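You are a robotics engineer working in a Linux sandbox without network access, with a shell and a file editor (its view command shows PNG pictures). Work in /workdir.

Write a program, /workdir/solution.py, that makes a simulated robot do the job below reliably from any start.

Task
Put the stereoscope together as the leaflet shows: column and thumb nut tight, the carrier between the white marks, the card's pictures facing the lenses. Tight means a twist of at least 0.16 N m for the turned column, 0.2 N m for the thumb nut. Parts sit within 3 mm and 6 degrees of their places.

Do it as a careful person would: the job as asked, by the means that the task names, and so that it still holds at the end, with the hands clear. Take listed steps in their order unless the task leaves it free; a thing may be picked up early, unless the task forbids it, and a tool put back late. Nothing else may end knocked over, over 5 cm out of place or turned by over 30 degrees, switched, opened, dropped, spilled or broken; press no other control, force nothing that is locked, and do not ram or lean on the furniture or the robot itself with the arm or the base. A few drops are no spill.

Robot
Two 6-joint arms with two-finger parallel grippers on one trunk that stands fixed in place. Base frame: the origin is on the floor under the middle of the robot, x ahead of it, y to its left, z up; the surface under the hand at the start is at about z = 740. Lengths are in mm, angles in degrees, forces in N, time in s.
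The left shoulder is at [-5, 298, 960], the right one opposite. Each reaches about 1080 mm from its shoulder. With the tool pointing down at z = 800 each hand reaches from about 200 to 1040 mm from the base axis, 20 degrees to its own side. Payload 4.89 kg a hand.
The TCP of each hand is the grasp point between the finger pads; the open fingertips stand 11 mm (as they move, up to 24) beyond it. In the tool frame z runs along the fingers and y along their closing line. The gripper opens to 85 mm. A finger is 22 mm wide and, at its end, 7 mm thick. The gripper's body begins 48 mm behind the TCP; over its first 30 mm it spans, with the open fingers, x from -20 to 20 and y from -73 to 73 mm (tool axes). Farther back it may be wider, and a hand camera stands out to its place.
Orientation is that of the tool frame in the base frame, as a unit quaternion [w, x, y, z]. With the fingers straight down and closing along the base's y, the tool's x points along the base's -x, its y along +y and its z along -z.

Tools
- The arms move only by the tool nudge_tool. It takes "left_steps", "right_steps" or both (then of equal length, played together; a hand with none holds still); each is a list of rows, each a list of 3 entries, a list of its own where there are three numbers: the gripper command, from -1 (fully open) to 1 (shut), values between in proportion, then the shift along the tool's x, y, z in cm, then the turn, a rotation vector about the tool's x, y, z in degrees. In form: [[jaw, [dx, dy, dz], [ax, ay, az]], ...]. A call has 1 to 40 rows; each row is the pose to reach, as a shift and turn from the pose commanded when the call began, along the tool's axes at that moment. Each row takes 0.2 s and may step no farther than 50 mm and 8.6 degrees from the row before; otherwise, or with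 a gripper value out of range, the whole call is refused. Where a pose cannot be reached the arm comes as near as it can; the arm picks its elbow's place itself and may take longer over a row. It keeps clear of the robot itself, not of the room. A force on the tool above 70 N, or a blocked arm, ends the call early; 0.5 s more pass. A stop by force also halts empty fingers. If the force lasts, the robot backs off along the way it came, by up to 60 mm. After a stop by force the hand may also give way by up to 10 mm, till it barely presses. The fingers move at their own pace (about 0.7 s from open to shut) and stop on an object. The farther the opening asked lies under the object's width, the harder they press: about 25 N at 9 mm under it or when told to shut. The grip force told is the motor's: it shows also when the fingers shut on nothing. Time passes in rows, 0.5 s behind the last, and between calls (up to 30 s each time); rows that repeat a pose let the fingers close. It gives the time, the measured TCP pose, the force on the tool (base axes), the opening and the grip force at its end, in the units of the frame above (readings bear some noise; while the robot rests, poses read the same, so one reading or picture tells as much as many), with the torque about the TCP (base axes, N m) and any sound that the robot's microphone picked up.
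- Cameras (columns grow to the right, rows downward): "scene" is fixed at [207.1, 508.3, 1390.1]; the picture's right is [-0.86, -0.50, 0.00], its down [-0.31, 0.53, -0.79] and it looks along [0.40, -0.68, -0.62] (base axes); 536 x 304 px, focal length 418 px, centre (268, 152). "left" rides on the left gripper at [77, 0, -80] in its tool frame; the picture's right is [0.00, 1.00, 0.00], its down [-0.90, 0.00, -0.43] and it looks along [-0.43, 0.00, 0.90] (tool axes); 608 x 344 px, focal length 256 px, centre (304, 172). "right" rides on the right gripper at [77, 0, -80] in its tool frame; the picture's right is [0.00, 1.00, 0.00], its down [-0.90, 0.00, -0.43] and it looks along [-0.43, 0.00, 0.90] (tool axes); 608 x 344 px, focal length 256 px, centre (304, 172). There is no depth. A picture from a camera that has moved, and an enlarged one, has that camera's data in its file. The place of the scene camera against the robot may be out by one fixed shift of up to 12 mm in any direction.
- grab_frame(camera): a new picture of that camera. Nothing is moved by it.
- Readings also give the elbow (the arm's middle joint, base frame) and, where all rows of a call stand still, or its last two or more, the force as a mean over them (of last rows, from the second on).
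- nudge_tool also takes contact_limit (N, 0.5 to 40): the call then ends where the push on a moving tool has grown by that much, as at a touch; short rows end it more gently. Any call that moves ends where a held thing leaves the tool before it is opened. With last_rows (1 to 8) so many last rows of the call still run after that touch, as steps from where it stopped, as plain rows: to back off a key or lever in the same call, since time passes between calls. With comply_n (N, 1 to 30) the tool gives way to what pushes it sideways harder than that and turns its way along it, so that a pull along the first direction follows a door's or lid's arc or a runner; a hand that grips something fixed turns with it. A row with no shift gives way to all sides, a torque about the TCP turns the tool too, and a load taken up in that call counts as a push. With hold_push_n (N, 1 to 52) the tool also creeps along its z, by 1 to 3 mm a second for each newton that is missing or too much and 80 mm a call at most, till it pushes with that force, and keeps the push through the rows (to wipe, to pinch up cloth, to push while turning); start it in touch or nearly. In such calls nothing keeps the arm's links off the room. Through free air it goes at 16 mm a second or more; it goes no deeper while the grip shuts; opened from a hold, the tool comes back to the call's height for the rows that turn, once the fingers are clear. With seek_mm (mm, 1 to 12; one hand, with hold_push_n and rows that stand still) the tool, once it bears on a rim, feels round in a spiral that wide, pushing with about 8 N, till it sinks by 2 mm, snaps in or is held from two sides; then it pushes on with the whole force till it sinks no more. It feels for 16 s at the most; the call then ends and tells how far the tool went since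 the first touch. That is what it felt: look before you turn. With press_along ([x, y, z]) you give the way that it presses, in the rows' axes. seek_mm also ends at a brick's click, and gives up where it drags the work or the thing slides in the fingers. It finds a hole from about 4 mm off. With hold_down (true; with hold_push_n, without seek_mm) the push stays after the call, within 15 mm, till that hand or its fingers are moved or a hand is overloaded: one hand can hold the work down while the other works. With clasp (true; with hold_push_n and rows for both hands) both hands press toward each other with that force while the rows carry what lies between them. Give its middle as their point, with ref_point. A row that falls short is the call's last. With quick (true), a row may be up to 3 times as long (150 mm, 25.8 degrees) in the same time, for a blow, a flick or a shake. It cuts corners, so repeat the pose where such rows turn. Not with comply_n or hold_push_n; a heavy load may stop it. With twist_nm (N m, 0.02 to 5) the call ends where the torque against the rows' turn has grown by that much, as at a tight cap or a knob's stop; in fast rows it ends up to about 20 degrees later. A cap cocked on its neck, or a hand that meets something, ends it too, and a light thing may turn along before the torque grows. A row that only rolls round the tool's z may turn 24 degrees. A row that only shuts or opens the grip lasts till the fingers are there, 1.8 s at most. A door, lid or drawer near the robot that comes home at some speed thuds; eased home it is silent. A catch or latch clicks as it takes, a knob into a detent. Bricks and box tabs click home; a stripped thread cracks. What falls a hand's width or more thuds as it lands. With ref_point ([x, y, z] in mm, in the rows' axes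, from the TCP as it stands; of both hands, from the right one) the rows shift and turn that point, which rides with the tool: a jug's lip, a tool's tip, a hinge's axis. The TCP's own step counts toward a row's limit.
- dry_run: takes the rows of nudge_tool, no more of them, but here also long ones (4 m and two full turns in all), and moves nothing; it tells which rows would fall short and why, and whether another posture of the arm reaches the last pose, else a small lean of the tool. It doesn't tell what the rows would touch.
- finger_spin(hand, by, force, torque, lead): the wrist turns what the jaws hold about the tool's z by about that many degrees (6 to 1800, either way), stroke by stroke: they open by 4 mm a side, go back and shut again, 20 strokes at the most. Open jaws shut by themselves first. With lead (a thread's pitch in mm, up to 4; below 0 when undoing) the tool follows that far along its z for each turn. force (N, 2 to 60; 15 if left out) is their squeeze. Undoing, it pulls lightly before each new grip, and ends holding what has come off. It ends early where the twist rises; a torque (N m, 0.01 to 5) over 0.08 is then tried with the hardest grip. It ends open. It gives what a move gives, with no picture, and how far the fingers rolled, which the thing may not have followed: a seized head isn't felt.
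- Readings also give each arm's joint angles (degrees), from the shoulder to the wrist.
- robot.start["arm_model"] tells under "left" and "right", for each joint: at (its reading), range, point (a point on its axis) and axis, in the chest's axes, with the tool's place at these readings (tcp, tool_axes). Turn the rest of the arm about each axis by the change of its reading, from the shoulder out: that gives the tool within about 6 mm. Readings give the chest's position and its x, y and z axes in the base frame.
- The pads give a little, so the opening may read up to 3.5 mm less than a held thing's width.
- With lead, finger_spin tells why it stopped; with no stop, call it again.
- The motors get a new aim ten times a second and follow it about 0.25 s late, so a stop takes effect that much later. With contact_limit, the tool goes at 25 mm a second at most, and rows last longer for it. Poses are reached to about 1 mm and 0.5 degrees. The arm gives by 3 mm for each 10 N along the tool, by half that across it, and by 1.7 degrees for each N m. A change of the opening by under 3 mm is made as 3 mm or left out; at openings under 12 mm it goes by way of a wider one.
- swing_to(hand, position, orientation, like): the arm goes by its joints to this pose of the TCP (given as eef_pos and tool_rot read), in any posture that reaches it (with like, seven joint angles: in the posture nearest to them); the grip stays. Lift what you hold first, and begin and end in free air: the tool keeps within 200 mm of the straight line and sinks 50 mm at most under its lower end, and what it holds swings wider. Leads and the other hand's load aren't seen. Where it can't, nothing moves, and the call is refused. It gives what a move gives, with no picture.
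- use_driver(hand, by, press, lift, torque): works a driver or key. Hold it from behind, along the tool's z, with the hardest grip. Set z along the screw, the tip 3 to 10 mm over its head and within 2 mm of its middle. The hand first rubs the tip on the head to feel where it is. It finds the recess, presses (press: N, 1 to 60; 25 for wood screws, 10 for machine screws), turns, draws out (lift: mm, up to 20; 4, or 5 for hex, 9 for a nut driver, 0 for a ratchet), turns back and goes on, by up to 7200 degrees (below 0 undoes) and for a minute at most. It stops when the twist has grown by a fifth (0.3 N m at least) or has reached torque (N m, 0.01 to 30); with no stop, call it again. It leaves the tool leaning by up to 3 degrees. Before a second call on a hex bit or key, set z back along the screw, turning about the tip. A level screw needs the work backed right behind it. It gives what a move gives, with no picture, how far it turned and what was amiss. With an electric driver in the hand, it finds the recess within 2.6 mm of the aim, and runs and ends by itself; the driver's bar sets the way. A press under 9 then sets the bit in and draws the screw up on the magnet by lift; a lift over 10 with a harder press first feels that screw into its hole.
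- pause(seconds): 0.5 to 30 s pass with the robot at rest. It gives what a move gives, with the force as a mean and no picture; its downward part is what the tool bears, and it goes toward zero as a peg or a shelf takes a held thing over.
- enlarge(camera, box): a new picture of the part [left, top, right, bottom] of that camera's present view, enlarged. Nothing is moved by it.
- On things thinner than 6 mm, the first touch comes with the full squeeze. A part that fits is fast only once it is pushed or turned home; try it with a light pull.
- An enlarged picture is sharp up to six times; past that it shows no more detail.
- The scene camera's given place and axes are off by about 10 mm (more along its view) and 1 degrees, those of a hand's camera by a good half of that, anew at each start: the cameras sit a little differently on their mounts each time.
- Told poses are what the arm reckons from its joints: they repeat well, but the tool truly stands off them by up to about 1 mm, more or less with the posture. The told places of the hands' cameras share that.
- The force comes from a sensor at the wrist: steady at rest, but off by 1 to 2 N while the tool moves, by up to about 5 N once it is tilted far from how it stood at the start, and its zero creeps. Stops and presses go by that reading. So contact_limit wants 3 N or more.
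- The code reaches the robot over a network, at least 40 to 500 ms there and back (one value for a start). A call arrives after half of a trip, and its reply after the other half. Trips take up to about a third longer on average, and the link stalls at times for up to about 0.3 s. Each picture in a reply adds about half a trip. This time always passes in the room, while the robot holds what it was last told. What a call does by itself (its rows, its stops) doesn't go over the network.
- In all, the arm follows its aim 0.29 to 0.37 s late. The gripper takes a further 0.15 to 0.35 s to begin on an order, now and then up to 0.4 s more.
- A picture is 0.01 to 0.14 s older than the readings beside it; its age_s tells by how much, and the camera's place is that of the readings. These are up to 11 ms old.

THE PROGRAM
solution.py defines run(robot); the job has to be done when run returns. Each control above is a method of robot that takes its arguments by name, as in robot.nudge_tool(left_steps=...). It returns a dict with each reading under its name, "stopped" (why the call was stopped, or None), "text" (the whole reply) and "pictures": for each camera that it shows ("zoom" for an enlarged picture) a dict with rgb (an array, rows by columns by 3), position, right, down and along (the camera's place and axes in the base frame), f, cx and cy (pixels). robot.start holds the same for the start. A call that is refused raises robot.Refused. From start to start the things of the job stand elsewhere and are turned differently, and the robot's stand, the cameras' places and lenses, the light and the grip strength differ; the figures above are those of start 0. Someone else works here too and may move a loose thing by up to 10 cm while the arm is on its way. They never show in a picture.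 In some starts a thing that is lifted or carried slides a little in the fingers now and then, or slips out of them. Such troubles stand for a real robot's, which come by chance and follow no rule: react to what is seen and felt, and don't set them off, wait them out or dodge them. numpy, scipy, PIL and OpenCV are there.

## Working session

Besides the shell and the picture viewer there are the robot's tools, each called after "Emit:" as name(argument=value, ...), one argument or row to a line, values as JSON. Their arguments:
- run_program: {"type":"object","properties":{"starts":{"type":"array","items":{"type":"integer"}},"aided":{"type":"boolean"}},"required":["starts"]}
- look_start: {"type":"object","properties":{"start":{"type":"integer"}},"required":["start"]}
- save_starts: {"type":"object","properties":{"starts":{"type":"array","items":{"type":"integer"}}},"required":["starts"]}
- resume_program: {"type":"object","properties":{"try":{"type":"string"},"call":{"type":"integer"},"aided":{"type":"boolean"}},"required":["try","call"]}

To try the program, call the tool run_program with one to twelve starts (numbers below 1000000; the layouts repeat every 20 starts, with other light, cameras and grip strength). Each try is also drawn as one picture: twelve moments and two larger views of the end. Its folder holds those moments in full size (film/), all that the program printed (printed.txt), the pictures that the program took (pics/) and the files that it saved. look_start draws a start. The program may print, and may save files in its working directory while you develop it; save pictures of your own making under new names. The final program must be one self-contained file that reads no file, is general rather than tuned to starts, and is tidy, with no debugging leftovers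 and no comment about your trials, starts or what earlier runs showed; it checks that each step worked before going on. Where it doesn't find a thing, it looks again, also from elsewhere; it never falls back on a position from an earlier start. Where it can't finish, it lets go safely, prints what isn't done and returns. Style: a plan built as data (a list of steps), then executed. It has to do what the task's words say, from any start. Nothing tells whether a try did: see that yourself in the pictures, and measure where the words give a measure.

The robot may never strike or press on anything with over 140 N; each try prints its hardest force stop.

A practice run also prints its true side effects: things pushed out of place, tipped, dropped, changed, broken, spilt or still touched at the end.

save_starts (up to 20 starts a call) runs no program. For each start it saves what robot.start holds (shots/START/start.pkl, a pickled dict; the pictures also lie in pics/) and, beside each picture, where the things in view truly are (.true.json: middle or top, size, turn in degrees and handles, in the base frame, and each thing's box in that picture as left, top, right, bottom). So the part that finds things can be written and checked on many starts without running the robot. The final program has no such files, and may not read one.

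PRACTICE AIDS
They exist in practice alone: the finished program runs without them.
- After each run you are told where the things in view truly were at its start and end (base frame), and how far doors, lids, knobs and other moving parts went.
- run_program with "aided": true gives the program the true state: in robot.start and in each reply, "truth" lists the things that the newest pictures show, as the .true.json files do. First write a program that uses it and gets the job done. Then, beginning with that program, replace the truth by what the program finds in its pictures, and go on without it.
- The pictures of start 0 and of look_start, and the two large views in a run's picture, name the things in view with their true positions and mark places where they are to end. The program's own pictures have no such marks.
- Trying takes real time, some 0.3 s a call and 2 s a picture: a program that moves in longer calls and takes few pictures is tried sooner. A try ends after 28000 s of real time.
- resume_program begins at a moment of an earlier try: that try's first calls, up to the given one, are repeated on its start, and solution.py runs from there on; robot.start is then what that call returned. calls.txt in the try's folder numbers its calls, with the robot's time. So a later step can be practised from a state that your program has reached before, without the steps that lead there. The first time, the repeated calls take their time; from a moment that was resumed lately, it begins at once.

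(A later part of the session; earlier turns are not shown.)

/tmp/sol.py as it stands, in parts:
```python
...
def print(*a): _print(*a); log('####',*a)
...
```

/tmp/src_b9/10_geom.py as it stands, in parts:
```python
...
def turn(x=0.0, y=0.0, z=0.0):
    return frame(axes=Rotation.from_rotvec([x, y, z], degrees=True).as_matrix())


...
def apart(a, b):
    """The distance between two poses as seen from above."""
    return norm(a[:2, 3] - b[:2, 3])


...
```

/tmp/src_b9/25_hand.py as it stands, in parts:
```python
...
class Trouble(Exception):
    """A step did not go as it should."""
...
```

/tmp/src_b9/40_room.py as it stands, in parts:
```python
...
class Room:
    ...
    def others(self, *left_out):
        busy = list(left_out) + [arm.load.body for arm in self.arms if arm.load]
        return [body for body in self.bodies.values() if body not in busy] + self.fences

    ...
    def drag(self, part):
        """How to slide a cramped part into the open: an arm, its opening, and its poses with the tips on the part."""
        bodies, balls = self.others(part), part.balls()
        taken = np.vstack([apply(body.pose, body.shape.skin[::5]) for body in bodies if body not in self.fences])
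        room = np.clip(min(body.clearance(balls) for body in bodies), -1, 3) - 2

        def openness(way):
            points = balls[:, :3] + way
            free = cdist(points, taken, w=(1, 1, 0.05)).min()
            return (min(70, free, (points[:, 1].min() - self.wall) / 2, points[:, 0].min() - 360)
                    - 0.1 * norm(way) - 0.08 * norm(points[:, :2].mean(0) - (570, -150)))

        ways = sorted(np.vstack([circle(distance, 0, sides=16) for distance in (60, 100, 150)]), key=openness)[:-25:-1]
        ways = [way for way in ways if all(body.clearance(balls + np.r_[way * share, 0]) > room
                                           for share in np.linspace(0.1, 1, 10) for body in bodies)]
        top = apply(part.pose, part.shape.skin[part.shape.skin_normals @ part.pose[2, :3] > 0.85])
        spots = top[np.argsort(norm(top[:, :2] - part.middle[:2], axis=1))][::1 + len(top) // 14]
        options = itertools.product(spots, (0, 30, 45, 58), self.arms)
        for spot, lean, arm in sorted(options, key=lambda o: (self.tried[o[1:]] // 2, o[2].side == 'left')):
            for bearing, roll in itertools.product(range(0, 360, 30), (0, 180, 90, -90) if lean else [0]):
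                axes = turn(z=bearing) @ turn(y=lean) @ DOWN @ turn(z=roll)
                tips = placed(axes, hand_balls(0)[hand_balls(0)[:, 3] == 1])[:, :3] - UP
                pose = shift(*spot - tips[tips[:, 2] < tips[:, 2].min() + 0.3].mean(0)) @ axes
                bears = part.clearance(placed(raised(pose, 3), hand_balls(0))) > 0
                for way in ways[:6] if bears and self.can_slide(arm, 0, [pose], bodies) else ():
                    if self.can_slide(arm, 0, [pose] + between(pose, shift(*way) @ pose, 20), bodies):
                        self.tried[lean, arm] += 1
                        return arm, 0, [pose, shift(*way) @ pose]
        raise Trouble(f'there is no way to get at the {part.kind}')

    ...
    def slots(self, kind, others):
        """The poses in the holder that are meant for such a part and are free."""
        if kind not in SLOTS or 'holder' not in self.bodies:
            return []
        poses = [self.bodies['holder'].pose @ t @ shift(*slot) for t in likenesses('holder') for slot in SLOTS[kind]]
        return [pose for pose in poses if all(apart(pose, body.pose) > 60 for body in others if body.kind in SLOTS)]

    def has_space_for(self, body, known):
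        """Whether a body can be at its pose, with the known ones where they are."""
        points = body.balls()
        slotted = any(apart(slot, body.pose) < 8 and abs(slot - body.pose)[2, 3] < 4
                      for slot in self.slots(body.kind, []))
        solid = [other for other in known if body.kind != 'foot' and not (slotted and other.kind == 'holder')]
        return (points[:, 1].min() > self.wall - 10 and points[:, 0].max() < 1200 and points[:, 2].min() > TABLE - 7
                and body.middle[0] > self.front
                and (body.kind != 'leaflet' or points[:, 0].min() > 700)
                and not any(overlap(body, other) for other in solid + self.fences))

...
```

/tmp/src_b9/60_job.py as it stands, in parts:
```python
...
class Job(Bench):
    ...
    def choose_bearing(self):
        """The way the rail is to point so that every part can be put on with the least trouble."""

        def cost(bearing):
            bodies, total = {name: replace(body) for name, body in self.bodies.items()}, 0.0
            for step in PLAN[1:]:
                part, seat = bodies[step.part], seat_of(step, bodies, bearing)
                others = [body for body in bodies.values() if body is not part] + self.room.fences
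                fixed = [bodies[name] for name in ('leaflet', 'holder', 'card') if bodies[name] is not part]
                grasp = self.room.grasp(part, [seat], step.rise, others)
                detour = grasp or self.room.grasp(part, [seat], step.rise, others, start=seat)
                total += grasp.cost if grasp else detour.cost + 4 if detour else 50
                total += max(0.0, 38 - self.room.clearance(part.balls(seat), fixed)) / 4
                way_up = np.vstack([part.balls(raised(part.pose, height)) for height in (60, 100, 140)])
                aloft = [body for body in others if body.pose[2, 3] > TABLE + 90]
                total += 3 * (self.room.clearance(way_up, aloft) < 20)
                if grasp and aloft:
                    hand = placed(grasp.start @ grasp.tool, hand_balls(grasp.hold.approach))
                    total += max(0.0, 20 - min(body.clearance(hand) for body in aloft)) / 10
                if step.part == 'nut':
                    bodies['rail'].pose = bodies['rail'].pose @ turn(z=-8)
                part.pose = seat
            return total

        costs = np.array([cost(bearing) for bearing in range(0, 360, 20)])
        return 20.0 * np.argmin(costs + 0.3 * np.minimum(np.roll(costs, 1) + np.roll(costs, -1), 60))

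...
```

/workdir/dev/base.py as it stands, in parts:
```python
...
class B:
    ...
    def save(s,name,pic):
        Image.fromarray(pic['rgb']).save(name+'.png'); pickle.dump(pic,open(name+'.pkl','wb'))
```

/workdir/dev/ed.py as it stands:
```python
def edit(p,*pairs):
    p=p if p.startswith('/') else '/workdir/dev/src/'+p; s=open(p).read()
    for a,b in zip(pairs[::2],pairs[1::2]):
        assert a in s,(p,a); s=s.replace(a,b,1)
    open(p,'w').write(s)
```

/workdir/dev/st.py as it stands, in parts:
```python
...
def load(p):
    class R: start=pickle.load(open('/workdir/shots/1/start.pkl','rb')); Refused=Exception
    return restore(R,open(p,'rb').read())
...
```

```bash
cd /workdir; cat > /tmp/ed1.py <<'EOF'
exec(open('/workdir/dev/ed.py').read())
edit('60_job.py',
'''        """The way the rail is to point so that every part can be put on with the least trouble."""

        def cost(bearing):''',
'''        """The way the rail is to point so that every part can be put on with the least trouble.

        The nut takes the rail along by some degrees as it gets tight.
        """

        def cost(bearing, along):''',
"bodies['rail'].pose @ turn(z=-8)","bodies['rail'].pose @ turn(z=along)",
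"costs = np.array([cost(bearing) for bearing in range(0, 360, 20)])",
"costs = np.array([(cost(bearing, -2) + cost(bearing, -11)) / 2 for bearing in range(0, 360, 20)])")
edit('40_room.py',
'''        bodies, balls = self.others(part), part.balls()
        taken''',
'''        if self.is_slotted(part):
            raise Trouble(f'there is no way to get at the {part.kind} in the holder')
        bodies, balls = self.others(part), part.balls()
        taken''',
'''    def has_space_for(self, body, known):
        """Whether a body can be at its pose, with the known ones where they are."""
        points = body.balls()
        slotted = any(apart(slot, body.pose) < 8 and abs(slot - body.pose)[2, 3] < 4
                      for slot in self.slots(body.kind, []))
''',
'''    def is_slotted(self, body):
        return any(apart(slot, body.pose) < 8 and abs(slot - body.pose)[2, 3] < 4 for slot in self.slots(body.kind, []))

    def has_space_for(self, body, known):
        """Whether a body can be at its pose, with the known ones where they are."""
        points, slotted = body.balls(), self.is_slotted(body)
''')
EOF
python3 /tmp/ed1.py; ls dev; ls /tmp/*.py | head -80; grep -n "nut" runs/047_start155/log.txt | grep -v "^.*call" | head -60
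```

```text
_all.py
base.py
cal0.pkl
cal1.pkl
dims.py
e1.py
e10.py
e11.py
e12.py
e13.py
e14.py
e15.py
e16.py
e17.py
e2.py
e3.py
e4.py
e5.py
e6.py
e7.py
e8.py
e9.py
ed.py
events.py
fake.py
fk.sh
harness.py
log.sh
m.py
mk.py
mont.py
mounts.pkl
ortho.py
ov.py
ov0.png
ov1.png
ov2.png
ov3.png
ov4.png
r1.py
src
st.py
stress.sh
sum.sh
t.png
t1.png
t1.py
t2.png
t2.py
t3.png
t3.py
t4.py
t5.py
t6.py
t7.py
t8.py
t9.py
tools.py
truth0.json
truth1.json
truth10.json
truth11.json
truth12.json
truth13.json
truth14.json
truth15.json
truth16.json
truth18.json
truth19.json
truth2.json
truth3.json
truth4.json
truth5.json
truth6.json
truth7.json
truth8.json
truth9.json
/tmp/a.py
/tmp/b.py
/tmp/c.py
/tmp/card1.py
/tmp/card2.py
/tmp/d1.py
/tmp/d2.py
/tmp/dbg.py
/tmp/dp.py
/tmp/e.py
/tmp/ed1.py
/tmp/ed10.py
/tmp/ed11.py
/tmp/ed2.py
/tmp/ed3.py
/tmp/ed4.py
/tmp/ed5.py
/tmp/ed6.py
/tmp/ed7.py
/tmp/ed8.py
/tmp/ed9.py
/tmp/final.py
/tmp/hand1.py
/tmp/p1.py
/tmp/p10.py
/tmp/p11.py
/tmp/p12.py
/tmp/p13.py
/tmp/p14.py
/tmp/p2.py
/tmp/p3.py
/tmp/p4.py
/tmp/p5.py
/tmp/p6.py
/tmp/p7.py
/tmp/p8.py
/tmp/p9.py
/tmp/q.py
/tmp/sol.py
/tmp/sol_10736.py
/tmp/sol_11674.py
/tmp/sol_11853.py
/tmp/sol_12393.py
/tmp/sol_12791.py
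/tmp/sol_3980.py
/tmp/sol_4141.py
/tmp/sol_4175.py
/tmp/sol_4692.py
/tmp/sol_4726.py
/tmp/sol_5090.py
/tmp/sol_5272.py
/tmp/sol_5378.py
/tmp/sol_5872.py
/tmp/sol_5928.py
/tmp/sol_5996.py
/tmp/sol_7131.py
/tmp/sol_7472.py
/tmp/sol_8056.py
/tmp/sol_9143.py
/tmp/t.py
/tmp/v.py
/tmp/x1.py
2:  examine#18 nut n=1 e=0.86 c=0.56 d=[ 0.4 -0.7 -0.   0.  -0.  -0.2] at=[ 662.6 -386.6  739.5] yaw=-15.0 tilt=0.0 ERR=[ 0.6  0.4 -0.5] T-78/0
5:  confirm#19 nut n=2 0.89 last=0.90 d=[-0.3  0.4  0.6 -0.  -0.   1.3] at=[ 662.2 -386.3  740.1] yaw=16.3 tilt=0.0 ERR=[0.2 0.7 0.1] T-78/0
9:  confirm#20 nut n=3 0.91 last=0.92 d=[-0.1  0.   0.1 -0.  -0.   1.6] at=[ 662.1 -386.3  740.3] yaw=17.9 tilt=0.0 ERR=[0.1 0.7 0.3] T-78/0
18:  grip#21 nut share=0.94/0.96 change=[ 0. -0.  0.  0.  0. -0.] seen-grip=[-0.3 -0.  -0.2  0.  -0.1  0.1] TRUE-in-tool=[-4.2 -0.1 22.3] est=[-3.9  0.  21.5] T179/90 est-110/90
28:  examine#22 nut n=1 e=0.69 c=0.59 d=[ 0.2 -4.   0.1  1.8 -1.4  0. ] at=[ 556.  -164.9  753.5] yaw=88.9 tilt=91.4 ERR=[-0.3  1.1 -0.7] T179/90
30:  examine#23 nut n=1 e=0.68 c=0.65 d=[ 0.1 -0.1  0.4  0.5 -1.1 -0. ] at=[ 555.9 -164.5  753.6] yaw=90.6 tilt=92.5 ERR=[-0.4  1.5 -0.7] T179/90
34:  confirm#24 nut n=2 0.74 last=0.74 d=[-0.6 -0.3  0.1  0.8  0.7 -0.1] at=[ 556.1 -164.3  754.1] yaw=-87.8 tilt=93.2 ERR=[-0.   1.7 -0.2] T179/90
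36:  confirm#25 nut n=3 0.77 last=0.81 d=[-0.   0.1 -0.1  1.2 -0.2  0.2] at=[ 556.  -164.4  754.2] yaw=-91.5 tilt=93.0 ERR=[-0.   1.6 -0.2] T179/90
45:  grip#26 nut share=0.76/0.88 change=[ 0.  0.  0. -0.  0. -0.] seen-grip=[-0.1 -0.1  1.1  0.1 -0.8 -0.1] TRUE-in-tool=[-4.9 -0.4 20.7] est=[-4.7  0.  21.4] T127/178 est-165/180
100:  examine nut n=8 e=0.29 c=0.25 d=[ 7.   2.9  0.2  0.  -0.   0.2] at=[ 568.9 -152.6  740.2] yaw=-164.8 tilt=0.0 ERR=[8.9 6.4 0.2] T127/180
101:  examine nut n=8 e=0.25 c=0.29 d=[ 9.7  2.2 -0.3  0.  -0.   0.2] at=[ 769.  -237.3  871.7] yaw=22.6 tilt=0.0 ERR=[209.  -78.3 131.7] T127/180
102:  examine nut n=8 e=0.71 c=0.44 d=[ 0.2 -0.1 -2.  -0.   0.  -0.1] at=[ 561.2 -158.1  738. ] yaw=-15.1 tilt=0.0 ERR=[ 1.2  0.9 -2. ] T127/180
103:  find_fallen: nut e=0.71 c=0.44 at=[ 561.2 -158.1  738. ] yaw=-15.1 tilt=0.0 ERR=[ 1.2  0.9 -2. ] T127/180 
110:  examine#32 nut n=1 e=0.70 c=0.53 d=[-1.5  1.1 -0.2  0.   0.   0.1] at=[ 560.  -156.7  739.8] yaw=-14.9 tilt=0.0 ERR=[-0.   2.3 -0.2] T127/180
113:  confirm#33 nut n=2 0.69 last=0.67 d=[-0.4 -1.2 -1.6 -0.  -0.  -0.9] at=[ 559.9 -158.   738.2] yaw=14.2 tilt=0.0 ERR=[-0.1  1.  -1.8] T127/180
115:  confirm#34 nut n=3 0.75 last=0.72 d=[ 0.1 -0.2 -1.1 -0.   0.   0. ] at=[ 560.  -158.2  737.1] yaw=14.2 tilt=0.0 ERR=[-0.   0.8 -2.9] T127/180
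125:  grip#35 nut share=0.73/0.49 change=[-0.9 -0.2 -0.8 -0.1  5.6 -0. ] seen-grip=[-1.2 -0.  -0.6  0.   0.6 -0. ] TRUE-in-tool=[ 0.1  0.2 20.2] est=[-0.2 -0.2 21.2] T-84/180 est163/5
126:#### nut: the nut has tilted in the fingers
129:  grip#36 nut share=0.72/0.49 change=[ 0.  0.  0.  0. -0.  0.] seen-grip=[-1.2 -0.  -0.6  0.   0.6 -0. ] TRUE-in-tool=[-0.6 -0.4 20. ] est=[-0.2 -0.2 21.2] T127/174 est14/0
166:  examine nut n=8 e=0.72 c=0.43 d=[ 1.3  0.1 -2.2 -0.   0.   0.3] at=[ 561.1 -157.2  738. ] yaw=14.4 tilt=0.1 ERR=[ 0.1  0.8 -2. ] T126/180
167:  examine nut n=8 e=0.72 c=0.46 d=[ 0.7 -2.1 -2.1 -0.   0.  -0.1] at=[ 561.2 -157.2  737.9] yaw=-15.1 tilt=0.0 ERR=[ 0.2  0.8 -2.1] T126/180
168:  find_fallen: nut e=0.72 c=0.46 at=[ 561.2 -157.2  737.9] yaw=-15.1 tilt=0.0 ERR=[ 0.2  0.8 -2.1] T126/180 
175:  examine#38 nut n=1 e=0.69 c=0.53 d=[-1.3  1.2 -0.2  0.   0.   0. ] at=[ 560.2 -155.7  739.8] yaw=-15.1 tilt=0.0 ERR=[-0.8  2.3 -0.2] T126/180
178:  confirm#39 nut n=2 0.67 last=0.65 d=[-0.5 -1.3 -1.8 -0.  -0.  -0.6] at=[ 560.  -157.1  738. ] yaw=14.3 tilt=0.0 ERR=[-1.   0.9 -2. ] T126/180
182:  confirm#40 nut n=3 0.49 last=0.07 d=[ 0.  0.  0. -0. -0.  0.] at=[ 560.  -157.1  738. ] yaw=14.3 tilt=0.0 ERR=[56.  -8.1 -2. ] T122/180
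183:#### nut: the nut is not where it was
214:  examine nut n=8 e=0.03 c=0.02 d=[ 1.7 -0.  -0.1  0.  -0.   0. ] at=[ 561.7 -156.7  738. ] yaw=14.3 tilt=0.0 ERR=[57.7 -7.7 -2. ] T122/180
215:  examine nut n=8 e=0.27 c=0.29 d=[10.   1.4 -0.1  0.  -0.   0. ] at=[ 769.6 -237.9  871.9] yaw=22.4 tilt=0.0 ERR=[265.6 -88.9 131.9] T122/180
216:  examine nut n=8 e=0.68 c=0.42 d=[ 1.5 -2.1 -2.  -0.  -0.  -0.1] at=[ 504.9 -148.4  738. ] yaw=-15.1 tilt=0.0 ERR=[ 0.9  0.6 -2. ] T122/180
217:  find_fallen: nut e=0.68 c=0.42 at=[ 504.9 -148.4  738. ] yaw=-15.1 tilt=0.0 ERR=[ 0.9  0.6 -2. ] T122/180 
224:  examine#42 nut n=1 e=0.68 c=0.52 d=[-1.5  1.5 -0.2  0.   0.   0.3] at=[ 503.9 -146.5  739.8] yaw=-14.9 tilt=0.0 ERR=[-0.1  2.5 -0.2] T122/180
227:  confirm#43 nut n=2 0.69 last=0.66 d=[-0.5 -1.3 -1.8 -0.  -0.  -0.6] at=[ 503.8 -147.9  738. ] yaw=14.5 tilt=0.0 ERR=[-0.2  1.1 -2. ] T122/180
230:  confirm#44 nut n=3 0.77 last=0.75 d=[ 0.1 -0.2 -1.2 -0.   0.  -0.1] at=[ 503.9 -148.1  736.8] yaw=14.5 tilt=0.0 ERR=[-0.1  0.9 -3.2] T122/180
240:  grip#45 nut share=0.72/0.51 change=[-0.9 -0.  -0.9  0.   5.6 -0. ] seen-grip=[-1.4  0.  -0.6 -0.   0.4  0. ] TRUE-in-tool=[ 0.4  0.4 20.6] est=[ 0.3 -0.  21.2] T-89/180 est164/5
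241:#### nut: the nut has tilted in the fingers
244:  grip#46 nut share=0.72/0.51 change=[ 0.  0.  0.  0. -0. -0.] seen-grip=[-1.4  0.  -0.6 -0.   0.4  0. ] TRUE-in-tool=[-0.5 -0.3 20.9] est=[ 0.3 -0.  21.2] T122/174 est15/0
281:  examine nut n=8 e=0.67 c=0.43 d=[ 1.1 -0.4 -2.1  0.   0.   0.2] at=[ 505.  -147.6  738.3] yaw=14.8 tilt=0.2 ERR=[ 0.   0.4 -1.7] T122/180
282:  examine nut n=8 e=0.68 c=0.42 d=[-1.4 -2.1 -1.9 -0.   0.  -0.2] at=[ 505.1 -147.6  738.1] yaw=-15.2 tilt=0.0 ERR=[ 0.1  0.4 -1.9] T122/180
283:  find_fallen: nut e=0.68 c=0.42 at=[ 505.1 -147.6  738.1] yaw=-15.2 tilt=0.0 ERR=[ 0.1  0.4 -1.9] T122/180 
290:  examine#48 nut n=1 e=0.68 c=0.52 d=[-1.4  1.2 -0.2  0.   0.   0.2] at=[ 504.1 -146.1  739.8] yaw=-15.1 tilt=0.0 ERR=[-0.9  1.9 -0.2] T122/180
293:  confirm#49 nut n=2 0.71 last=0.67 d=[-0.4 -1.2 -1.8 -0.  -0.  -0.8] at=[ 504.  -147.4  738. ] yaw=14.2 tilt=0.0 ERR=[-1.   0.6 -2. ] T122/180
295:  confirm#50 nut n=3 0.78 last=0.77 d=[ 0.  -0.2 -1.1  0.  -0.   0.1] at=[ 504.1 -147.5  736.9] yaw=14.2 tilt=0.0 ERR=[-0.9  0.5 -3.1] T122/180
305:  grip#51 nut share=0.74/0.53 change=[-1.  -0.  -0.7 -0.   5.6 -0. ] seen-grip=[-1.  -0.  -0.9  0.   0.5  0. ] TRUE-in-tool=[ 0.5  0.4 20. ] est=[ 0.3 -0.  21.2] T-89/180 est163/6
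306:#### nut: the nut has tilted in the fingers
309:  grip#52 nut share=0.71/0.53 change=[ 0.  0.  0.  0. -0.  0.] seen-grip=[-1.  -0.  -0.9  0.   0.5  0. ] TRUE-in-tool=[-0.7 -1.  20.1] est=[ 0.3 -0.  21.2] T122/174 est14/0
338:  examine nut n=8 e=0.68 c=0.40 d=[ 1.2  0.1 -2.  -0.   0.  -0.2] at=[ 505.3 -147.   738.4] yaw=14.3 tilt=0.1 ERR=[ 0.3  1.  -1.6] T121/180
339:  examine nut n=8 e=0.23 c=0.28 d=[ 2.5 -4.   0.3  0.   0.   0.1] at=[ 764.7 -245.8  872.3] yaw=22.5 tilt=0.0 ERR=[259.7 -97.8 132.3] T121/180
340:  examine nut n=8 e=0.69 c=0.41 d=[-1.3 -1.5 -1.9 -0.  -0.   0.1] at=[ 505.3 -147.1  738.1] yaw=-14.9 tilt=0.0 ERR=[ 0.3  0.9 -1.9] T121/180
341:  examine nut n=8 e=0.47 c=0.41 d=[-0.5 -4.   2.3  4.2 -0.1  0. ] at=[ 445.5 -204.8  753.7] yaw=-67.7 tilt=89.9 ERR=[-59.2 -63.8   6.7] T121/180
342:  examine nut n=8 e=0.57 c=0.46 d=[  0.7  -2.3  13.5 177.2  -0.1   2.9] at=[ 507.2 -152.9  752.6] yaw=-70.0 tilt=91.8 ERR=[-0.6  1.5  5.3] T121/180
347:  examine nut n=8 e=0.66 c=0.43 d=[  -0.7   -0.1   14.7 -180.     0.4   -0. ] at=[ 504.6 -147.   752.8] yaw=-15.2 tilt=180.0 ERR=[-0.4  1.  -1.2] T121/180
348:  examine nut n=8 e=0.67 c=0.43 d=[  -0.3   -0.7   13.4 -180.     0.6   -0. ] at=[ 504.6 -147.   753.4] yaw=-15.4 tilt=180.0 ERR=[-0.4  1.  -0.6] T121/180
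349:  examine nut n=8 e=0.70 c=0.42 d=[   0.2   -0.8   16.6 -178.8   -0.3   -1.9] at=[ 504.7 -147.1  737.4] yaw=164.8 tilt=1.7 ERR=[-0.4  1.1 -2.6] T121/180
350:  find_fallen: nut e=0.70 c=0.42 at=[ 504.7 -147.1  737.4] yaw=164.8 tilt=1.7 ERR=[-0.4  1.1 -2.6] T121/180 cpu=5.5
357:  examine#54 nut n=1 e=0.70 c=0.49 d=[-0.9  1.  -0.2  0.   0.  -0. ] at=[ 505.3 -148.3  739.8] yaw=164.8 tilt=0.0 ERR=[ 0.3 -0.3 -0.2] T121/180
360:  confirm#55 nut n=2 0.68 last=0.65 d=[-0.5  1.2 -1.7  0.   0.   0.2] at=[ 504.5 -147.3  738.2] yaw=15.0 tilt=0.0 ERR=[-0.5  0.7 -1.8] T121/180
362:  confirm#56 nut n=3 0.77 last=0.72 d=[ 0.1  0.3 -1.3  0.  -0.  -0.4] at=[ 504.5 -147.   736.9] yaw=14.6 tilt=0.0 ERR=[-0.5  1.  -3.1] T121/180
372:  grip#57 nut share=0.73/0.51 change=[-0.9 -0.1 -0.8 -0.   5.2  0. ] seen-grip=[-1.5 -0.  -0.7 -0.   0.7 -0. ] TRUE-in-tool=[ 0.4  0.4 20.9] est=[-0.  -0.1 21.5] T-90/180 est163/5
373:#### nut: the nut has tilted in the fingers
376:  grip#58 nut share=0.73/0.51 change=[ 0.  0.  0. -0.  0. -0.] seen-grip=[-1.5 -0.  -0.7 -0.   0.7 -0. ] TRUE-in-tool=[ 0.1 -0.8 20.1] est=[-0.  -0.1 21.5] T121/175 est15/0
```

```bash
cd /workdir; cat dev/src/20_vision.py; sed -n 100,130p runs/047_start155/log.txt | cut -c1-170; ls runs/047_start155/pics | head -100 | tr '\n' ' '; grep -n "def picture" -A32 dev/src/25_hand.py
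```

```text
# ----------------------------------------------------------------------------------------------------------------
# Pictures, and fitting shapes to their edges
# ----------------------------------------------------------------------------------------------------------------

CAMERA = frame((77, 0, -80), np.array([[0, 1, 0], [-0.9026, 0, -0.4306], [-0.4306, 0, 0.9026]]).T)
CAMERA[:3, :3] = Rotation.from_matrix(CAMERA[:3, :3]).as_matrix()
DEGREE = np.pi / 180


class Mount:
    """How a hand camera truly sits against its told place, and the hues that the table has in its pictures."""
    SPREAD = np.array([5.0, 4.0, 8.0, 0.6, 0.6, 0.6])

    def __init__(self):
        self.pose, self.table = np.eye(4), np.zeros(3)


class View:
    """A picture of a hand camera; screens are the bodies that may hide something in it.

    Emphasis tells how much the edges count that run down the picture, and those that run across it.
    """

    def __init__(self, picture, tcp, mount, screens=()):
        self.rgb, self.mount, self.screens = picture['rgb'], mount, list(screens)
        self.emphasis = np.ones(2)
        axes = Rotation.from_matrix(np.c_[picture['right'], picture['down'], picture['along']]).as_matrix()
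        self.tool = frame(tcp, axes @ CAMERA[:3, :3].T)
        self.told = self.tool @ CAMERA
        self.f, self.centre = picture['f'], np.array([picture['cx'], picture['cy']]) - 0.5
        self.size = np.array(self.rgb.shape[1::-1])
        red, green, blue = np.moveaxis(self.rgb.astype(np.float32), 2, 0)
        self.tones = np.dstack([(red + green + blue) / 3, red - green, green - blue])

    @property
    def pose(self):
        return self.told @ self.mount.pose

    def from_tool(self, emphasis=(1, 1)):
        """The same view in the tool's frame, for things that ride with the tool."""
        view, back = copy.copy(self), inv(self.tool)
        view.told, view.tool, view.emphasis = CAMERA, np.eye(4), np.array(emphasis)
        view.screens = [replace(body, pose=back @ body.pose) for body in self.screens]
        return view

    def without(self, body):
        view = copy.copy(self)
        view.screens = [screen for screen in self.screens if screen is not body]
        return view

    def pixels(self, points):
        local = apply(inv(self.pose), points)
        return self.centre + self.f * local[..., :2] / np.maximum(local[..., 2:], 1e-3)

    def holds(self, pixels, margin=0):
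        return ((pixels >= margin) & (pixels <= self.size - 1 - margin)).all(-1)

    def hidden(self, points, owner=None):
        return hidden(points, self.pose[:3, 3], [body for body in self.screens if body is not owner])

    def worth(self, known=()):
        """How much each pixel tells: nothing on a finger or on the outline of a known body, little if it looks far."""
        columns, rows = np.meshgrid(*[np.arange(n) for n in self.size])
        rays = unit(np.dstack([columns - self.centre[0], rows - self.centre[1], np.full(rows.shape, self.f)]))
        worth = (np.maximum(0, -rays @ self.pose[2, :3]) ** 3).astype(np.float32)
        for piece in self.screens[-1].shape.pieces:
            corners = np.clip(self.pixels(apply(self.screens[-1].pose, piece.points)), -5000, 5000)
            cv2.fillConvexPoly(worth, cv2.convexHull(corners.astype(np.int32)), 0)
        worth = cv2.erode(worth, np.ones((7, 7)), borderValue=0)
        for trace in (Trace(self, body, 1.0) for body in known):
            for pixel in np.rint(trace.pixels).astype(int).tolist() if trace.count else ():
                cv2.circle(worth, pixel, round(max(2, 1.5 * trace.scale)), 0, -1)
        return worth


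def sample(image, pixels):
    flat = pixels.reshape(len(pixels), -1, 2).astype(np.float32)
    values = cv2.remap(image, flat[..., 0], flat[..., 1], cv2.INTER_LINEAR, borderMode=cv2.BORDER_REPLICATE)
    return values.reshape(pixels.shape[:-1] + image.shape[2:])


class Trace:
    """The picture's edges across one body's outline in one view, and how the outline moves with the poses."""
    STEPS, PEAKS = 24, 4

    def __init__(self, view, body, reach):
        to_camera = inv(view.pose) @ body.pose
        at, along, index, contour = body.shape.outline(inv(to_camera)[:3, 3])
        local, tangent = apply(to_camera, at), along @ to_camera[:3, :3].T
        depth = np.maximum(local[:, 2:], 1e-3)
        pixels = view.centre + view.f * local[:, :2] / depth
        course = tangent[:, :2] - local[:, :2] / depth * tangent[:, 2:]
        keep = view.holds(pixels, 4) & (norm(course, axis=1) > 0.2)
        keep[keep] = ~view.hidden(apply(body.pose, at[keep]), body)
        self.count = int(keep.sum())
        if not self.count:
            return
        at, local, depth, course = at[keep], local[keep], depth[keep], course[keep]
        self.index, self.contour, self.pixels = index[keep], contour[keep], pixels[keep]
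        self.weight = np.minimum(norm(course, axis=1), 1) * np.where(self.contour, 1.0, 0.5)
        self.scale = view.f / float(np.median(depth))
        course = unit(course)
        self.normal = np.c_[-course[:, 1], course[:, 0]]
        self.weight *= self.normal ** 2 @ view.emphasis
        lever = np.c_[self.normal, -(self.normal * local[:, :2] / depth).sum(1)] * view.f / depth / self.scale
        self.by_mount = -np.c_[lever, np.cross(local, lever) * DEGREE]
        lever = lever @ to_camera[:3, :3]
        self.by_pose = np.c_[lever, np.cross(at, lever) * DEGREE]
        self._find_edges(view, course, reach)

    def _find_edges(self, view, course, reach):
        step = max(0.5, reach * self.scale / self.STEPS)
        steps = np.arange(-self.STEPS - 4, self.STEPS + 5) * step
        aside = np.array([-1, -0.5, 0, 0.5, 1]) * np.clip(0.7 * self.scale, 1.5, 5)
        tones = cv2.GaussianBlur(view.tones, (0, 0), step / 2) if step > 1 else view.tones
        grid = (self.pixels[:, None, None] + steps[:, None, None] * self.normal[:, None, None]
                + aside[:, None] * course[:, None, None])
        profile = sample(tones, grid).mean(2)
        width = max(1.0, 1.0 / step)
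        slope = ndimage.gaussian_filter1d(profile, width, axis=1, order=1) * width * 2.5
        level = ndimage.uniform_filter1d(profile[..., 0], 9, axis=1) + 25
        strength = np.sqrt((slope ** 2) @ np.array([1.0, 2.0, 2.0])) / level
        before, middle, after = strength[:, 3:-5], strength[:, 4:-4], strength[:, 5:-3]
        self.step = step / self.scale
        self.response = middle / (middle + 0.15)
        peaks = np.where((middle > before) & (middle >= after), middle, 0)
        best = np.argsort(-peaks, 1)[:, :self.PEAKS]
        before, middle, after, peaks = (np.take_along_axis(a, best, 1) for a in (before, middle, after, peaks))
        fine = np.clip(0.5 * (before - after) / np.minimum(before - 2 * middle + after, -1e-6), -0.5, 0.5)
        self.offsets = (best - self.STEPS + fine) * self.step
        self.strengths = peaks ** 2 / (peaks ** 2 + 0.12 ** 2)

    def match(self, moved, tolerance):
        """For an outline moved by so much: each point's distance from its edge, and how far to trust that."""
        misses = self.offsets - moved[:, None]
        likely = self.strengths * np.exp(-0.5 * (misses / tolerance) ** 2)
        total = likely.sum(1)
        return (likely * misses).sum(1) / (total + 1e-9), self.weight * np.minimum(total, 1)


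def outer(spread, axes):
    """The stiffness that holds a pose within a spread, which is given along and about other axes than its own."""
    change = np.zeros((6, 6))
    change[:3, :3] = change[3:, 3:] = axes[:3, :3]
    change[:3, 3:] = np.cross(axes[:3, 3], axes[:3, :3].T).T * DEGREE
    return change.T @ np.diag(1 / np.array(spread, float) ** 2) @ change


@dataclass
class Guess:
    """A body to be fitted to its views. It lies within spread of its present pose, along and about the given axes."""
    body: Body
    views: list
    spread: tuple
    axes: np.ndarray = None

    def __post_init__(self):
        self.pose = self.body.pose.copy()
        self.axes = frame(self.body.middle) if self.axes is None else self.axes
        self.stiffness = outer(self.spread, inv(self.axes) @ self.pose)

    def search(self, reach, swing, freedoms=(0, 1, 5)):
        """Moves the body to the best place on a grid of shifts and one turn, numbered as in spread."""
        traces = [t for t in (Trace(view, self.body, 1.6 * reach) for view in self.views) if t.count]
        shifts = np.linspace(-reach, reach, 21)
        swings = np.linspace(-swing, swing, 11) if swing else [0]
        combinations = list(itertools.product(*[shifts] * (len(freedoms) - 1), swings))
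        grid = np.zeros((len(combinations), 6))
        grid[:, freedoms] = combinations
        axes = inv(self.body.pose) @ self.axes
        turns = grid[:, 3:] @ axes[:3, :3].T
        moves = np.c_[grid[:, :3] @ axes[:3, :3].T + np.cross(axes[:3, 3], turns) * DEGREE, turns]
        scores = -1e-6 * (grid ** 2).sum(1)
        for t in traces:
            some = np.arange(0, t.count, 1 + t.count // 200)
            places = np.clip(np.rint(moves @ t.by_pose[some].T / t.step).astype(int) + t.STEPS, 0, 2 * t.STEPS)
            scores += t.response[some, places] @ t.weight[some] * t.count / len(some)
        self.body.pose = self.body.pose @ axes @ from_vector(grid[scores.argmax()]) @ inv(axes)


def fit(guesses, reaches=(3.0, 1.5, 1.0), mount=None):
    """Fits bodies, and a camera's mount if one is given, to the edges in their views.

    Returns for each body the share of its outline that lies on edges.
    """
    free = [g.body for g in guesses] + ([mount] if mount else [])
    priors = [g.pose for g in guesses] + ([np.eye(4)] if mount else [])
    stiffness = block_diag(*[g.stiffness for g in guesses], *([np.diag(mount.SPREAD ** -2)] if mount else []))
    for reach in reaches:
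        traces = [(k, Trace(view, g.body, reach)) for k, g in enumerate(guesses) for view in g.views]
        traces = [(k, t) for k, t in traces if t.count]
        strain = np.concatenate([to_vector(inv(prior) @ thing.pose) for prior, thing in zip(priors, free)])
        change = np.zeros(len(strain))
        for narrowing in (0.6, 0.45, 0.35, 0.25, 0.2, 0.2):
            matrix, pull = stiffness.copy(), -stiffness @ (strain + change)
            for k, t in traces:
                columns = np.r_[6 * k:6 * k + 6, 6 * len(guesses):len(strain)]
                slopes = np.c_[t.by_pose, t.by_mount] if mount else t.by_pose
                misses, trust = t.match(slopes @ change[columns], max(reach * narrowing, 0.7 / t.scale))
                weighed = slopes.T * trust / (0.6 ** 2 + (1.5 / t.scale) ** 2)
                matrix[np.ix_(columns, columns)] += weighed @ slopes
                pull[columns] += weighed @ misses
            change += np.linalg.solve(matrix, pull)
        for k, thing in enumerate(free):
            thing.pose = thing.pose @ from_vector(change[6 * k:6 * k + 6])
    return [edge_share(g.body, g.views) for g in guesses]


def edge_share(body, views):
    """The share of a body's visible outline that lies on edges of the pictures."""
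    traces = [t for t in (Trace(view, body, 1.0) for view in views) if t.count]
    found = sum(t.match(np.zeros(t.count), max(0.5, 1.0 / t.scale))[1].sum() for t in traces)
    return float(found / (sum(t.weight.sum() for t in traces) + 5))


def locate(body, views, spread, reach=6.0):
    """Fits a body that is expected within reach of its pose; returns the share of its outline that was found."""
    guess = Guess(body, views, spread)
    share, near = fit([guess], (2.0, 1.2, 0.8))[0], body.pose
    if reach > 3:
        looks_round = TURNS.get(body.kind, 1) > 2 and abs(body.pose[2, 2]) > 0.9
        guess.search(reach, 0 if looks_round else min(10.0, reach / body.shape.radius / DEGREE))
        farther = fit([guess], (2.0, 1.2, 0.8))[0] if max(gap(near, body.pose)) > 0.5 else 0.0
        if farther > share + 0.02:
            return farther
    body.pose = near
    return share


def hues(rgb):
    """Red over green, green over blue and brightness, as logarithms."""
    red, green, blue = np.moveaxis(np.log(np.asarray(rgb, float) + 8), -1, 0)
    return np.stack([red - green, green - blue, (red + green + blue) / 3], -1)


def skin_hues(body, some, view):
    """Which of some points of a body's skin the view shows, and their hues against the table's."""
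    normals = body.shape.skin_normals[some] @ body.pose[:3, :3].T
    points, eye = apply(body.pose, body.shape.skin[some]) + 0.3 * normals, view.pose[:3, 3]
    pixels = view.pixels(points)
    seen = view.holds(pixels) & ((unit(eye - points) * normals).sum(1) > 0.3)
    seen[seen] = ~(view.hidden(points[seen], body) | hidden(points[seen], eye, [body]))
    return seen, hues(sample(view.rgb, np.clip(pixels, 0, view.size))[seen]) - view.mount.table


def colour_share(body, views):
    """How well the views show a body's colours at its pose, from 0 to 1; each of its main materials counts alike."""
    some = np.random.default_rng(0).permutation(len(body.shape.skin))[:300]
    some = some[np.isin(body.shape.skin_materials[some], list(COLOURS))]
    materials = body.shape.skin_materials[some]
    means, spreads = np.array([COLOURS[material] for material in materials]).transpose(1, 0, 2)
    matches, counts = np.zeros(len(some)), np.zeros(len(some))
    for view in views:
        seen, found = skin_hues(body, some, view)
        matches[seen] += np.exp(-0.25 * (((found - means[seen]) / spreads[seen]) ** 2).sum(1))
        counts += seen
    groups = [materials == m for m in set(materials) if counts[materials == m].sum() > 0.08 * counts.sum()]
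    return float(np.mean([matches[group].sum() / counts[group].sum() for group in groups])) if groups else 0.0


def facing(card, views):
    """Which way the card's pictures face: above zero toward its -x, as they should, and zero if no face shows.

    The back is plain; the pictures have a light sky over a dark sea.
    """
    (x, y, z), votes = card.shape.skin.T, 0.0
    for view, side in itertools.product(views, SIDES):
        (low, sea), (high, sky) = (skin_hues(card, (x * side > 0.7) & (abs(y) < 75) & (abs(z - height) < 6), view)
                                   for height in (24, 47))
        shown = min(low.mean(), high.mean())
        if shown > 0.25:
            votes -= side * shown * np.clip((np.median(sky[:, 2]) - np.median(sea[:, 2])) / 0.38 - 1, -1, 1)
    return votes


  examine nut n=8 e=0.29 c=0.25 d=[ 7.   2.9  0.2  0.  -0.   0.2] at=[ 568.9 -152.6  740.2] yaw=-164.8 tilt=0.0 ERR=[8.9 6.4 0.2] T127/180
  examine nut n=8 e=0.25 c=0.29 d=[ 9.7  2.2 -0.3  0.  -0.   0.2] at=[ 769.  -237.3  871.7] yaw=22.6 tilt=0.0 ERR=[209.  -78.3 131.7] T127/180
  examine nut n=8 e=0.71 c=0.44 d=[ 0.2 -0.1 -2.  -0.   0.  -0.1] at=[ 561.2 -158.1  738. ] yaw=-15.1 tilt=0.0 ERR=[ 1.2  0.9 -2. ] T127/180
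  find_fallen: nut e=0.71 c=0.44 at=[ 561.2 -158.1  738. ] yaw=-15.1 tilt=0.0 ERR=[ 1.2  0.9 -2. ] T127/180 
  survey: wall -578.0 front 324.0 mount [-1.6  -1.46  7.23 -0.38 -0.01 -0.01] cpu=10.7
===== nut t 429.0 call 181
    call182 t=443.3 r  {'quick': True} pos=[750.2, -236.3, 933.9] F=[-0.3, -0.5, -0.3] T=-0.01 o=0.0  
    call184 t=446.5 r  {'quick': True} pos=[768.4, -230.9, 934.8] F=[-0.7, -0.3, -0.3] T=0.0 o=0.0  
  confirm#31 column n=2 0.72 last=0.72 d=[ 0.1  0.2 -0.  -0.1  0.1  0.2] at=[ 760.7 -243.1  766. ] yaw=164.9 tilt=0.1 ERR=[-0.4  0.8 -0. ] T37/0
    call186 t=450.3 r  {'quick': True} pos=[561.0, -144.4, 857.2] F=[0.2, -0.2, -0.1] T=0.02 o=0.0  
  examine#32 nut n=1 e=0.70 c=0.53 d=[-1.5  1.1 -0.2  0.   0.   0.1] at=[ 560.  -156.7  739.8] yaw=-14.9 tilt=0.0 ERR=[-0.   2.3 -0.2] T127/180
    call188 t=453.7 r  {'quick': True} pos=[560.3, -156.5, 837.3] F=[-0.5, 0.0, -0.2] T=0.01 o=0.0  
    call189 t=455.4 r  {} pos=[560.3, -156.5, 837.2] F=[-0.6, 0.1, -0.6] T=0.01 o=40.0  
  confirm#33 nut n=2 0.69 last=0.67 d=[-0.4 -1.2 -1.6 -0.  -0.  -0.9] at=[ 559.9 -158.   738.2] yaw=14.2 tilt=0.0 ERR=[-0.1  1.  -1.8] T127/180
    call191 t=460.4 r  {'contact_limit': 5} pos=[559.6, -158.2, 767.2] F=[-0.1, -0.6, 0.2] T=0.02 o=40.0  
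  confirm#34 nut n=3 0.75 last=0.72 d=[ 0.1 -0.2 -1.1 -0.   0.   0. ] at=[ 560.  -158.2  737.1] yaw=14.2 tilt=0.0 ERR=[-0.   0.8 -2.9] T127/180
    call193 t=462.4 r pause {'seconds': 0.8} pos=[559.7, -158.2, 767.3] F=[-0.5, -0.2, 0.3] T=0.02 o=40.0  
  weigh: -0.09 
    call194 t=464.0 r  {} pos=[559.6, -158.2, 767.3] F=[-0.6, -0.4, 0.3] T=0.03 o=26.7  
  take: right (0, 0, 9) reach 5.5 lean 0 cost 0.16 opening 26.7 share 0.49 TRUE-in-tool=[-0.2 -0.9 20.3] est=[-0.4  0.  20.3] T127/180 est14/0 
  rolls: (-160, 160) 
    call196 t=466.2 r  {} pos=[559.2, -158.2, 797.4] F=[-0.2, -0.1, -1.3] T=0.02 o=26.7  
    call197 t=467.7 r pause {'seconds': 0.8} pos=[559.1, -158.2, 797.3] F=[0.1, 0.2, -1.4] T=0.01 o=26.7  
  weigh: 1.53 
    call198 t=474.4 r  {'quick': False} pos=[723.0, -150.7, 944.2] F=[0.0, -0.2, -1.2] T=0.02 o=26.7  
  grip#35 nut share=0.73/0.49 change=[-0.9 -0.2 -0.8 -0.1  5.6 -0. ] seen-grip=[-1.2 -0.  -0.6  0.   0.6 -0. ] TRUE-in-tool=[ 0.1  0.2 20.2] est=[-0.2 -0.2 21.2] T-84/180
#### nut: the nut has tilted in the fingers
    call200 t=477.3 r  {} pos=[722.7, -150.6, 998.0] F=[0.0, -0.1, -0.9] T=0.02 o=26.7  
    call201 t=483.7 r  {'quick': False} pos=[558.5, -158.3, 812.9] F=[-0.2, -0.5, -0.7] T=0.01 o=26.7  
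  grip#36 nut share=0.72/0.49 change=[ 0.  0.  0.  0. -0.  0.] seen-grip=[-1.2 -0.  -0.6  0.   0.6 -0. ] TRUE-in-tool=[-0.6 -0.4 20. ] est=[-0.2 -0.2 21.2] T127/174 est14
    call203 t=485.5 r  {'quick': False, 'contact_limit': 6} pos=[557.3, -159.0, 807.6] F=[-0.2, -0.3, -0.5] T=0.02 o=26.7  
118_zoom.json 118_zoom.png 120_zoom.json 120_zoom.png 124_zoom.json 124_zoom.png 128_zoom.json 128_zoom.png 131_zoom.json 131_zoom.png 136_zoom.json 136_zoom.png 146_zoom.json 146_zoom.png 149_zoom.json 149_zoom.png 153_zoom.json 153_zoom.png 155_zoom.json 155_zoom.png 159_zoom.json 159_zoom.png 163_zoom.json 163_zoom.png 171_zoom.json 171_zoom.png 174_zoom.json 174_zoom.png 179_zoom.json 179_zoom.png 182_zoom.json 182_zoom.png 186_zoom.json 186_zoom.png 199_right.json 199_right.png 202_right.json 202_right.png 204_right.json 204_right.png 206_right.json 206_right.png 208_right.json 208_right.png 210_right.json 210_right.png 212_right.json 212_right.png 214_right.json 214_right.png 217_zoom.json 217_zoom.png 219_zoom.json 219_zoom.png 221_zoom.json 221_zoom.png 224_zoom.json 224_zoom.png 226_zoom.json 226_zoom.png 229_zoom.json 229_zoom.png 234_zoom.json 234_zoom.png 237_zoom.json 237_zoom.png 248_right.json 248_right.png 250_right.json 250_right.png 252_right.json 252_right.png 254_right.json 254_right.png 256_right.json 256_right.png 258_right.json 258_right.png 261_right.json 261_right.png 263_right.json 263_right.png 265_zoom.json 265_zoom.png 268_zoom.json 268_zoom.png 270_zoom.json 270_zoom.png 273_zoom.json 273_zoom.png 277_zoom.json 277_zoom.png 282_right.json 282_right.png 284_right.json 284_right.png 287_right.json 287_right.png 289_right.json 289_right.png 244:    def picture(self, screens, points=None):
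245-        """A new view, enlarged to the given points if there are any."""
246-        if points is None:
247-            picture = self.link.call('grab_frame', camera=self.side)['pictures'][self.side]
248-        else:
249-            picture = self.link.call('enlarge', camera=self.side, box=self._window(points))['pictures']['zoom']
250-        return self._view(picture, screens)
251-
252-    def _view(self, picture, screens):
253-        view = View(picture, self.pose[:3, 3], self.mount, screens)
254-        view.screens.append(Body(finger_shape(round(self.opening)), view.tool))
255-        return view
256-
257-    def _window(self, points):
258-        whole = self.link.robot.start['pictures'][self.side]
259-        size = np.array(whole['rgb'].shape[1::-1])
260-        local = apply(inv(self.pose @ CAMERA @ self.mount.pose), points)
261-        pixels = np.clip((whole['cx'], whole['cy']) + whole['f'] * local[:, :2] / np.maximum(local[:, 2:], 20), 0, size)
262-        half = size / 2 * np.clip(((np.ptp(pixels, axis=0) + 8) / size).max(), 1 / 6, 0.9)
263-        middle = np.clip((pixels.min(0) + pixels.max(0)) / 2, half, size - half)
264-        return np.rint(np.r_[middle - half, middle + half]).astype(int).tolist()
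265-
266-
```

```bash
cd /workdir/runs/047_start155; python3 -c "
from PIL import Image
ims=[Image.open(f'fit{n:03d}.jpg') for n in (18,19,20,32,33,34)]
W,H=ims[0].size
m=Image.new('RGB',(W*3,H*2))
for i,im in enumerate(ims): m.paste(im.resize((W,H)),((i%3)*W,(i//3)*H))
m.save('/tmp/m.png'); print(m.size)"; head -30 log.txt | cut -c1-120; python3 -c "
import pickle; t=pickle.load(open('tcps.pkl','rb')); print(list(t))"
```

```text
(1824, 688)
    call95 t=261.5 r  {'quick': True} pos=[650.4, -378.8, 856.3] F=[-0.4, -0.3, -0.2] T=0.02 o=46.3  
  examine#18 nut n=1 e=0.86 c=0.56 d=[ 0.4 -0.7 -0.   0.  -0.  -0.2] at=[ 662.6 -386.6  739.5] yaw=-15.0 tilt=0.0 ERR=[ 
    call97 t=264.2 r  {'quick': True} pos=[722.3, -371.3, 814.6] F=[3.1, 0.4, -1.6] T=0.06 o=46.3  
    call98 t=265.6 r  {} pos=[722.1, -371.0, 814.3] F=[3.1, 0.5, -1.5] T=0.07 o=40.5  
  confirm#19 nut n=2 0.89 last=0.90 d=[-0.3  0.4  0.6 -0.  -0.   1.3] at=[ 662.2 -386.3  740.1] yaw=16.3 tilt=0.0 ERR=[0
    call100 t=270.6 r  {'contact_limit': 5} pos=[674.5, -382.5, 765.6] F=[3.2, 0.4, -1.4] T=0.05 o=40.5  
    call101 t=272.2 r  {} pos=[673.9, -383.0, 764.6] F=[2.7, 0.3, -1.4] T=0.06 o=40.5  
    call102 t=273.8 r  {} pos=[674.0, -383.1, 765.0] F=[3.2, 0.5, -1.6] T=0.07 o=40.5  
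  confirm#20 nut n=3 0.91 last=0.92 d=[-0.1  0.   0.1 -0.  -0.   1.6] at=[ 662.1 -386.3  740.3] yaw=17.9 tilt=0.0 ERR=[0
    call104 t=275.8 r pause {'seconds': 0.8} pos=[674.1, -383.0, 765.0] F=[2.9, 0.6, -1.6] T=0.08 o=40.5  
  weigh: 1.5 
    call105 t=277.5 r  {} pos=[674.1, -383.0, 765.0] F=[2.7, 0.9, -1.2] T=0.1 o=26.7  
  take: right (0, 0, 8) reach 3 lean 45 cost 3.25 opening 26.7 share 0.96 TRUE-in-tool=[-3.7 -0.5 21.7] est=[-3.9  0.  2
    call107 t=279.7 r  {} pos=[673.9, -382.9, 794.8] F=[2.6, 0.3, -2.7] T=0.06 o=26.7  
    call108 t=281.2 r pause {'seconds': 0.8} pos=[673.9, -382.9, 794.7] F=[2.7, 0.3, -2.7] T=0.05 o=26.7  
  weigh: 2.55 
    call109 t=289.5 r  {'quick': False} pos=[514.1, -120.3, 809.9] F=[2.2, -0.5, -0.9] T=-0.08 o=26.7  
  grip#21 nut share=0.94/0.96 change=[ 0. -0.  0.  0.  0. -0.] seen-grip=[-0.3 -0.  -0.2  0.  -0.1  0.1] TRUE-in-tool=[-
    call111 t=293.2 r  {'quick': False, 'contact_limit': 6} pos=[560.4, -140.3, 805.8] F=[1.8, -0.8, -1.2] T=-0.09 o=26.
    call112 t=296.6 r  {'contact_limit': 5} pos=[560.0, -140.5, 775.1] F=[2.0, -0.2, -0.6] T=-0.09 o=26.7  
    call113 t=298.2 r  {} pos=[560.1, -139.9, 776.1] F=[2.1, -0.8, -1.0] T=-0.11 o=26.7  
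    call114 t=299.9 r  {} pos=[560.2, -139.8, 775.9] F=[2.1, -0.7, -1.0] T=-0.11 o=26.7  
    call115 t=303.7 r  {'contact_limit': 3.5} pos=[560.2, -140.0, 765.8] F=[2.0, -0.7, 0.2] T=-0.08 o=26.7 stopped in ro
  lower: 0.0 [ 0.   0.2  0.   0.   0.2 -0.1] 
    call116 t=305.2 r  {} pos=[560.2, -140.0, 765.8] F=[2.2, -1.0, -0.5] T=-0.09 o=39.6  
    call117 t=307.2 r  {} pos=[560.1, -90.3, 815.2] F=[1.8, -1.3, -1.0] T=-0.08 o=39.6  
    call118 t=310.6 r  {'quick': True} pos=[571.2, -151.1, 864.5] F=[-0.1, -0.5, -0.5] T=0.03 o=39.6  
  examine#22 nut n=1 e=0.69 c=0.59 d=[ 0.2 -4.   0.1  1.8 -1.4  0. ] at=[ 556.  -164.9  753.5] yaw=88.9 tilt=91.4 ERR=[-
    call120 t=313.5 r  {'quick': True} pos=[567.0, -151.1, 864.5] F=[0.2, -0.3, -0.5] T=0.03 o=39.6  
  examine#23 nut n=1 e=0.68 c=0.65 d=[ 0.1 -0.1  0.4  0.5 -1.1 -0. ] at=[ 555.9 -164.5  753.6] yaw=90.6 tilt=92.5 ERR=[-
[96, 99, 103, 106, 110, 119, 121, 125, 127, 130, 134, 141, 144, 148, 151, 155, 167, 169, 171, 173, 175, 177, 179, 181, 183, 185, 187, 190, 192, 195, 199, 202, 212, 214, 216, 218, 220, 222, 224, 226, 228, 230, 232, 235, 239, 244, 246, 248, 250, 252, 254, 256, 258, 260, 262, 264, 267, 270, 273, 277, 280, 290, 292, 294, 296, 298, 300, 302, 304, 306, 308, 310, 313, 315, 318, 322, 325, 335, 337, 339, 341, 343, 345, 347, 349, 351, 353, 355, 357, 359, 361, 363, 366, 368, 371, 375, 378, 386, 388, 390, 392, 394, 396, 398, 400, 402, 404, 406, 409, 411, 414, 418, 421, 429, 431, 433, 435, 437, 439, 441, 443, 445, 447, 449, 452, 455, 458, 462, 465]
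```

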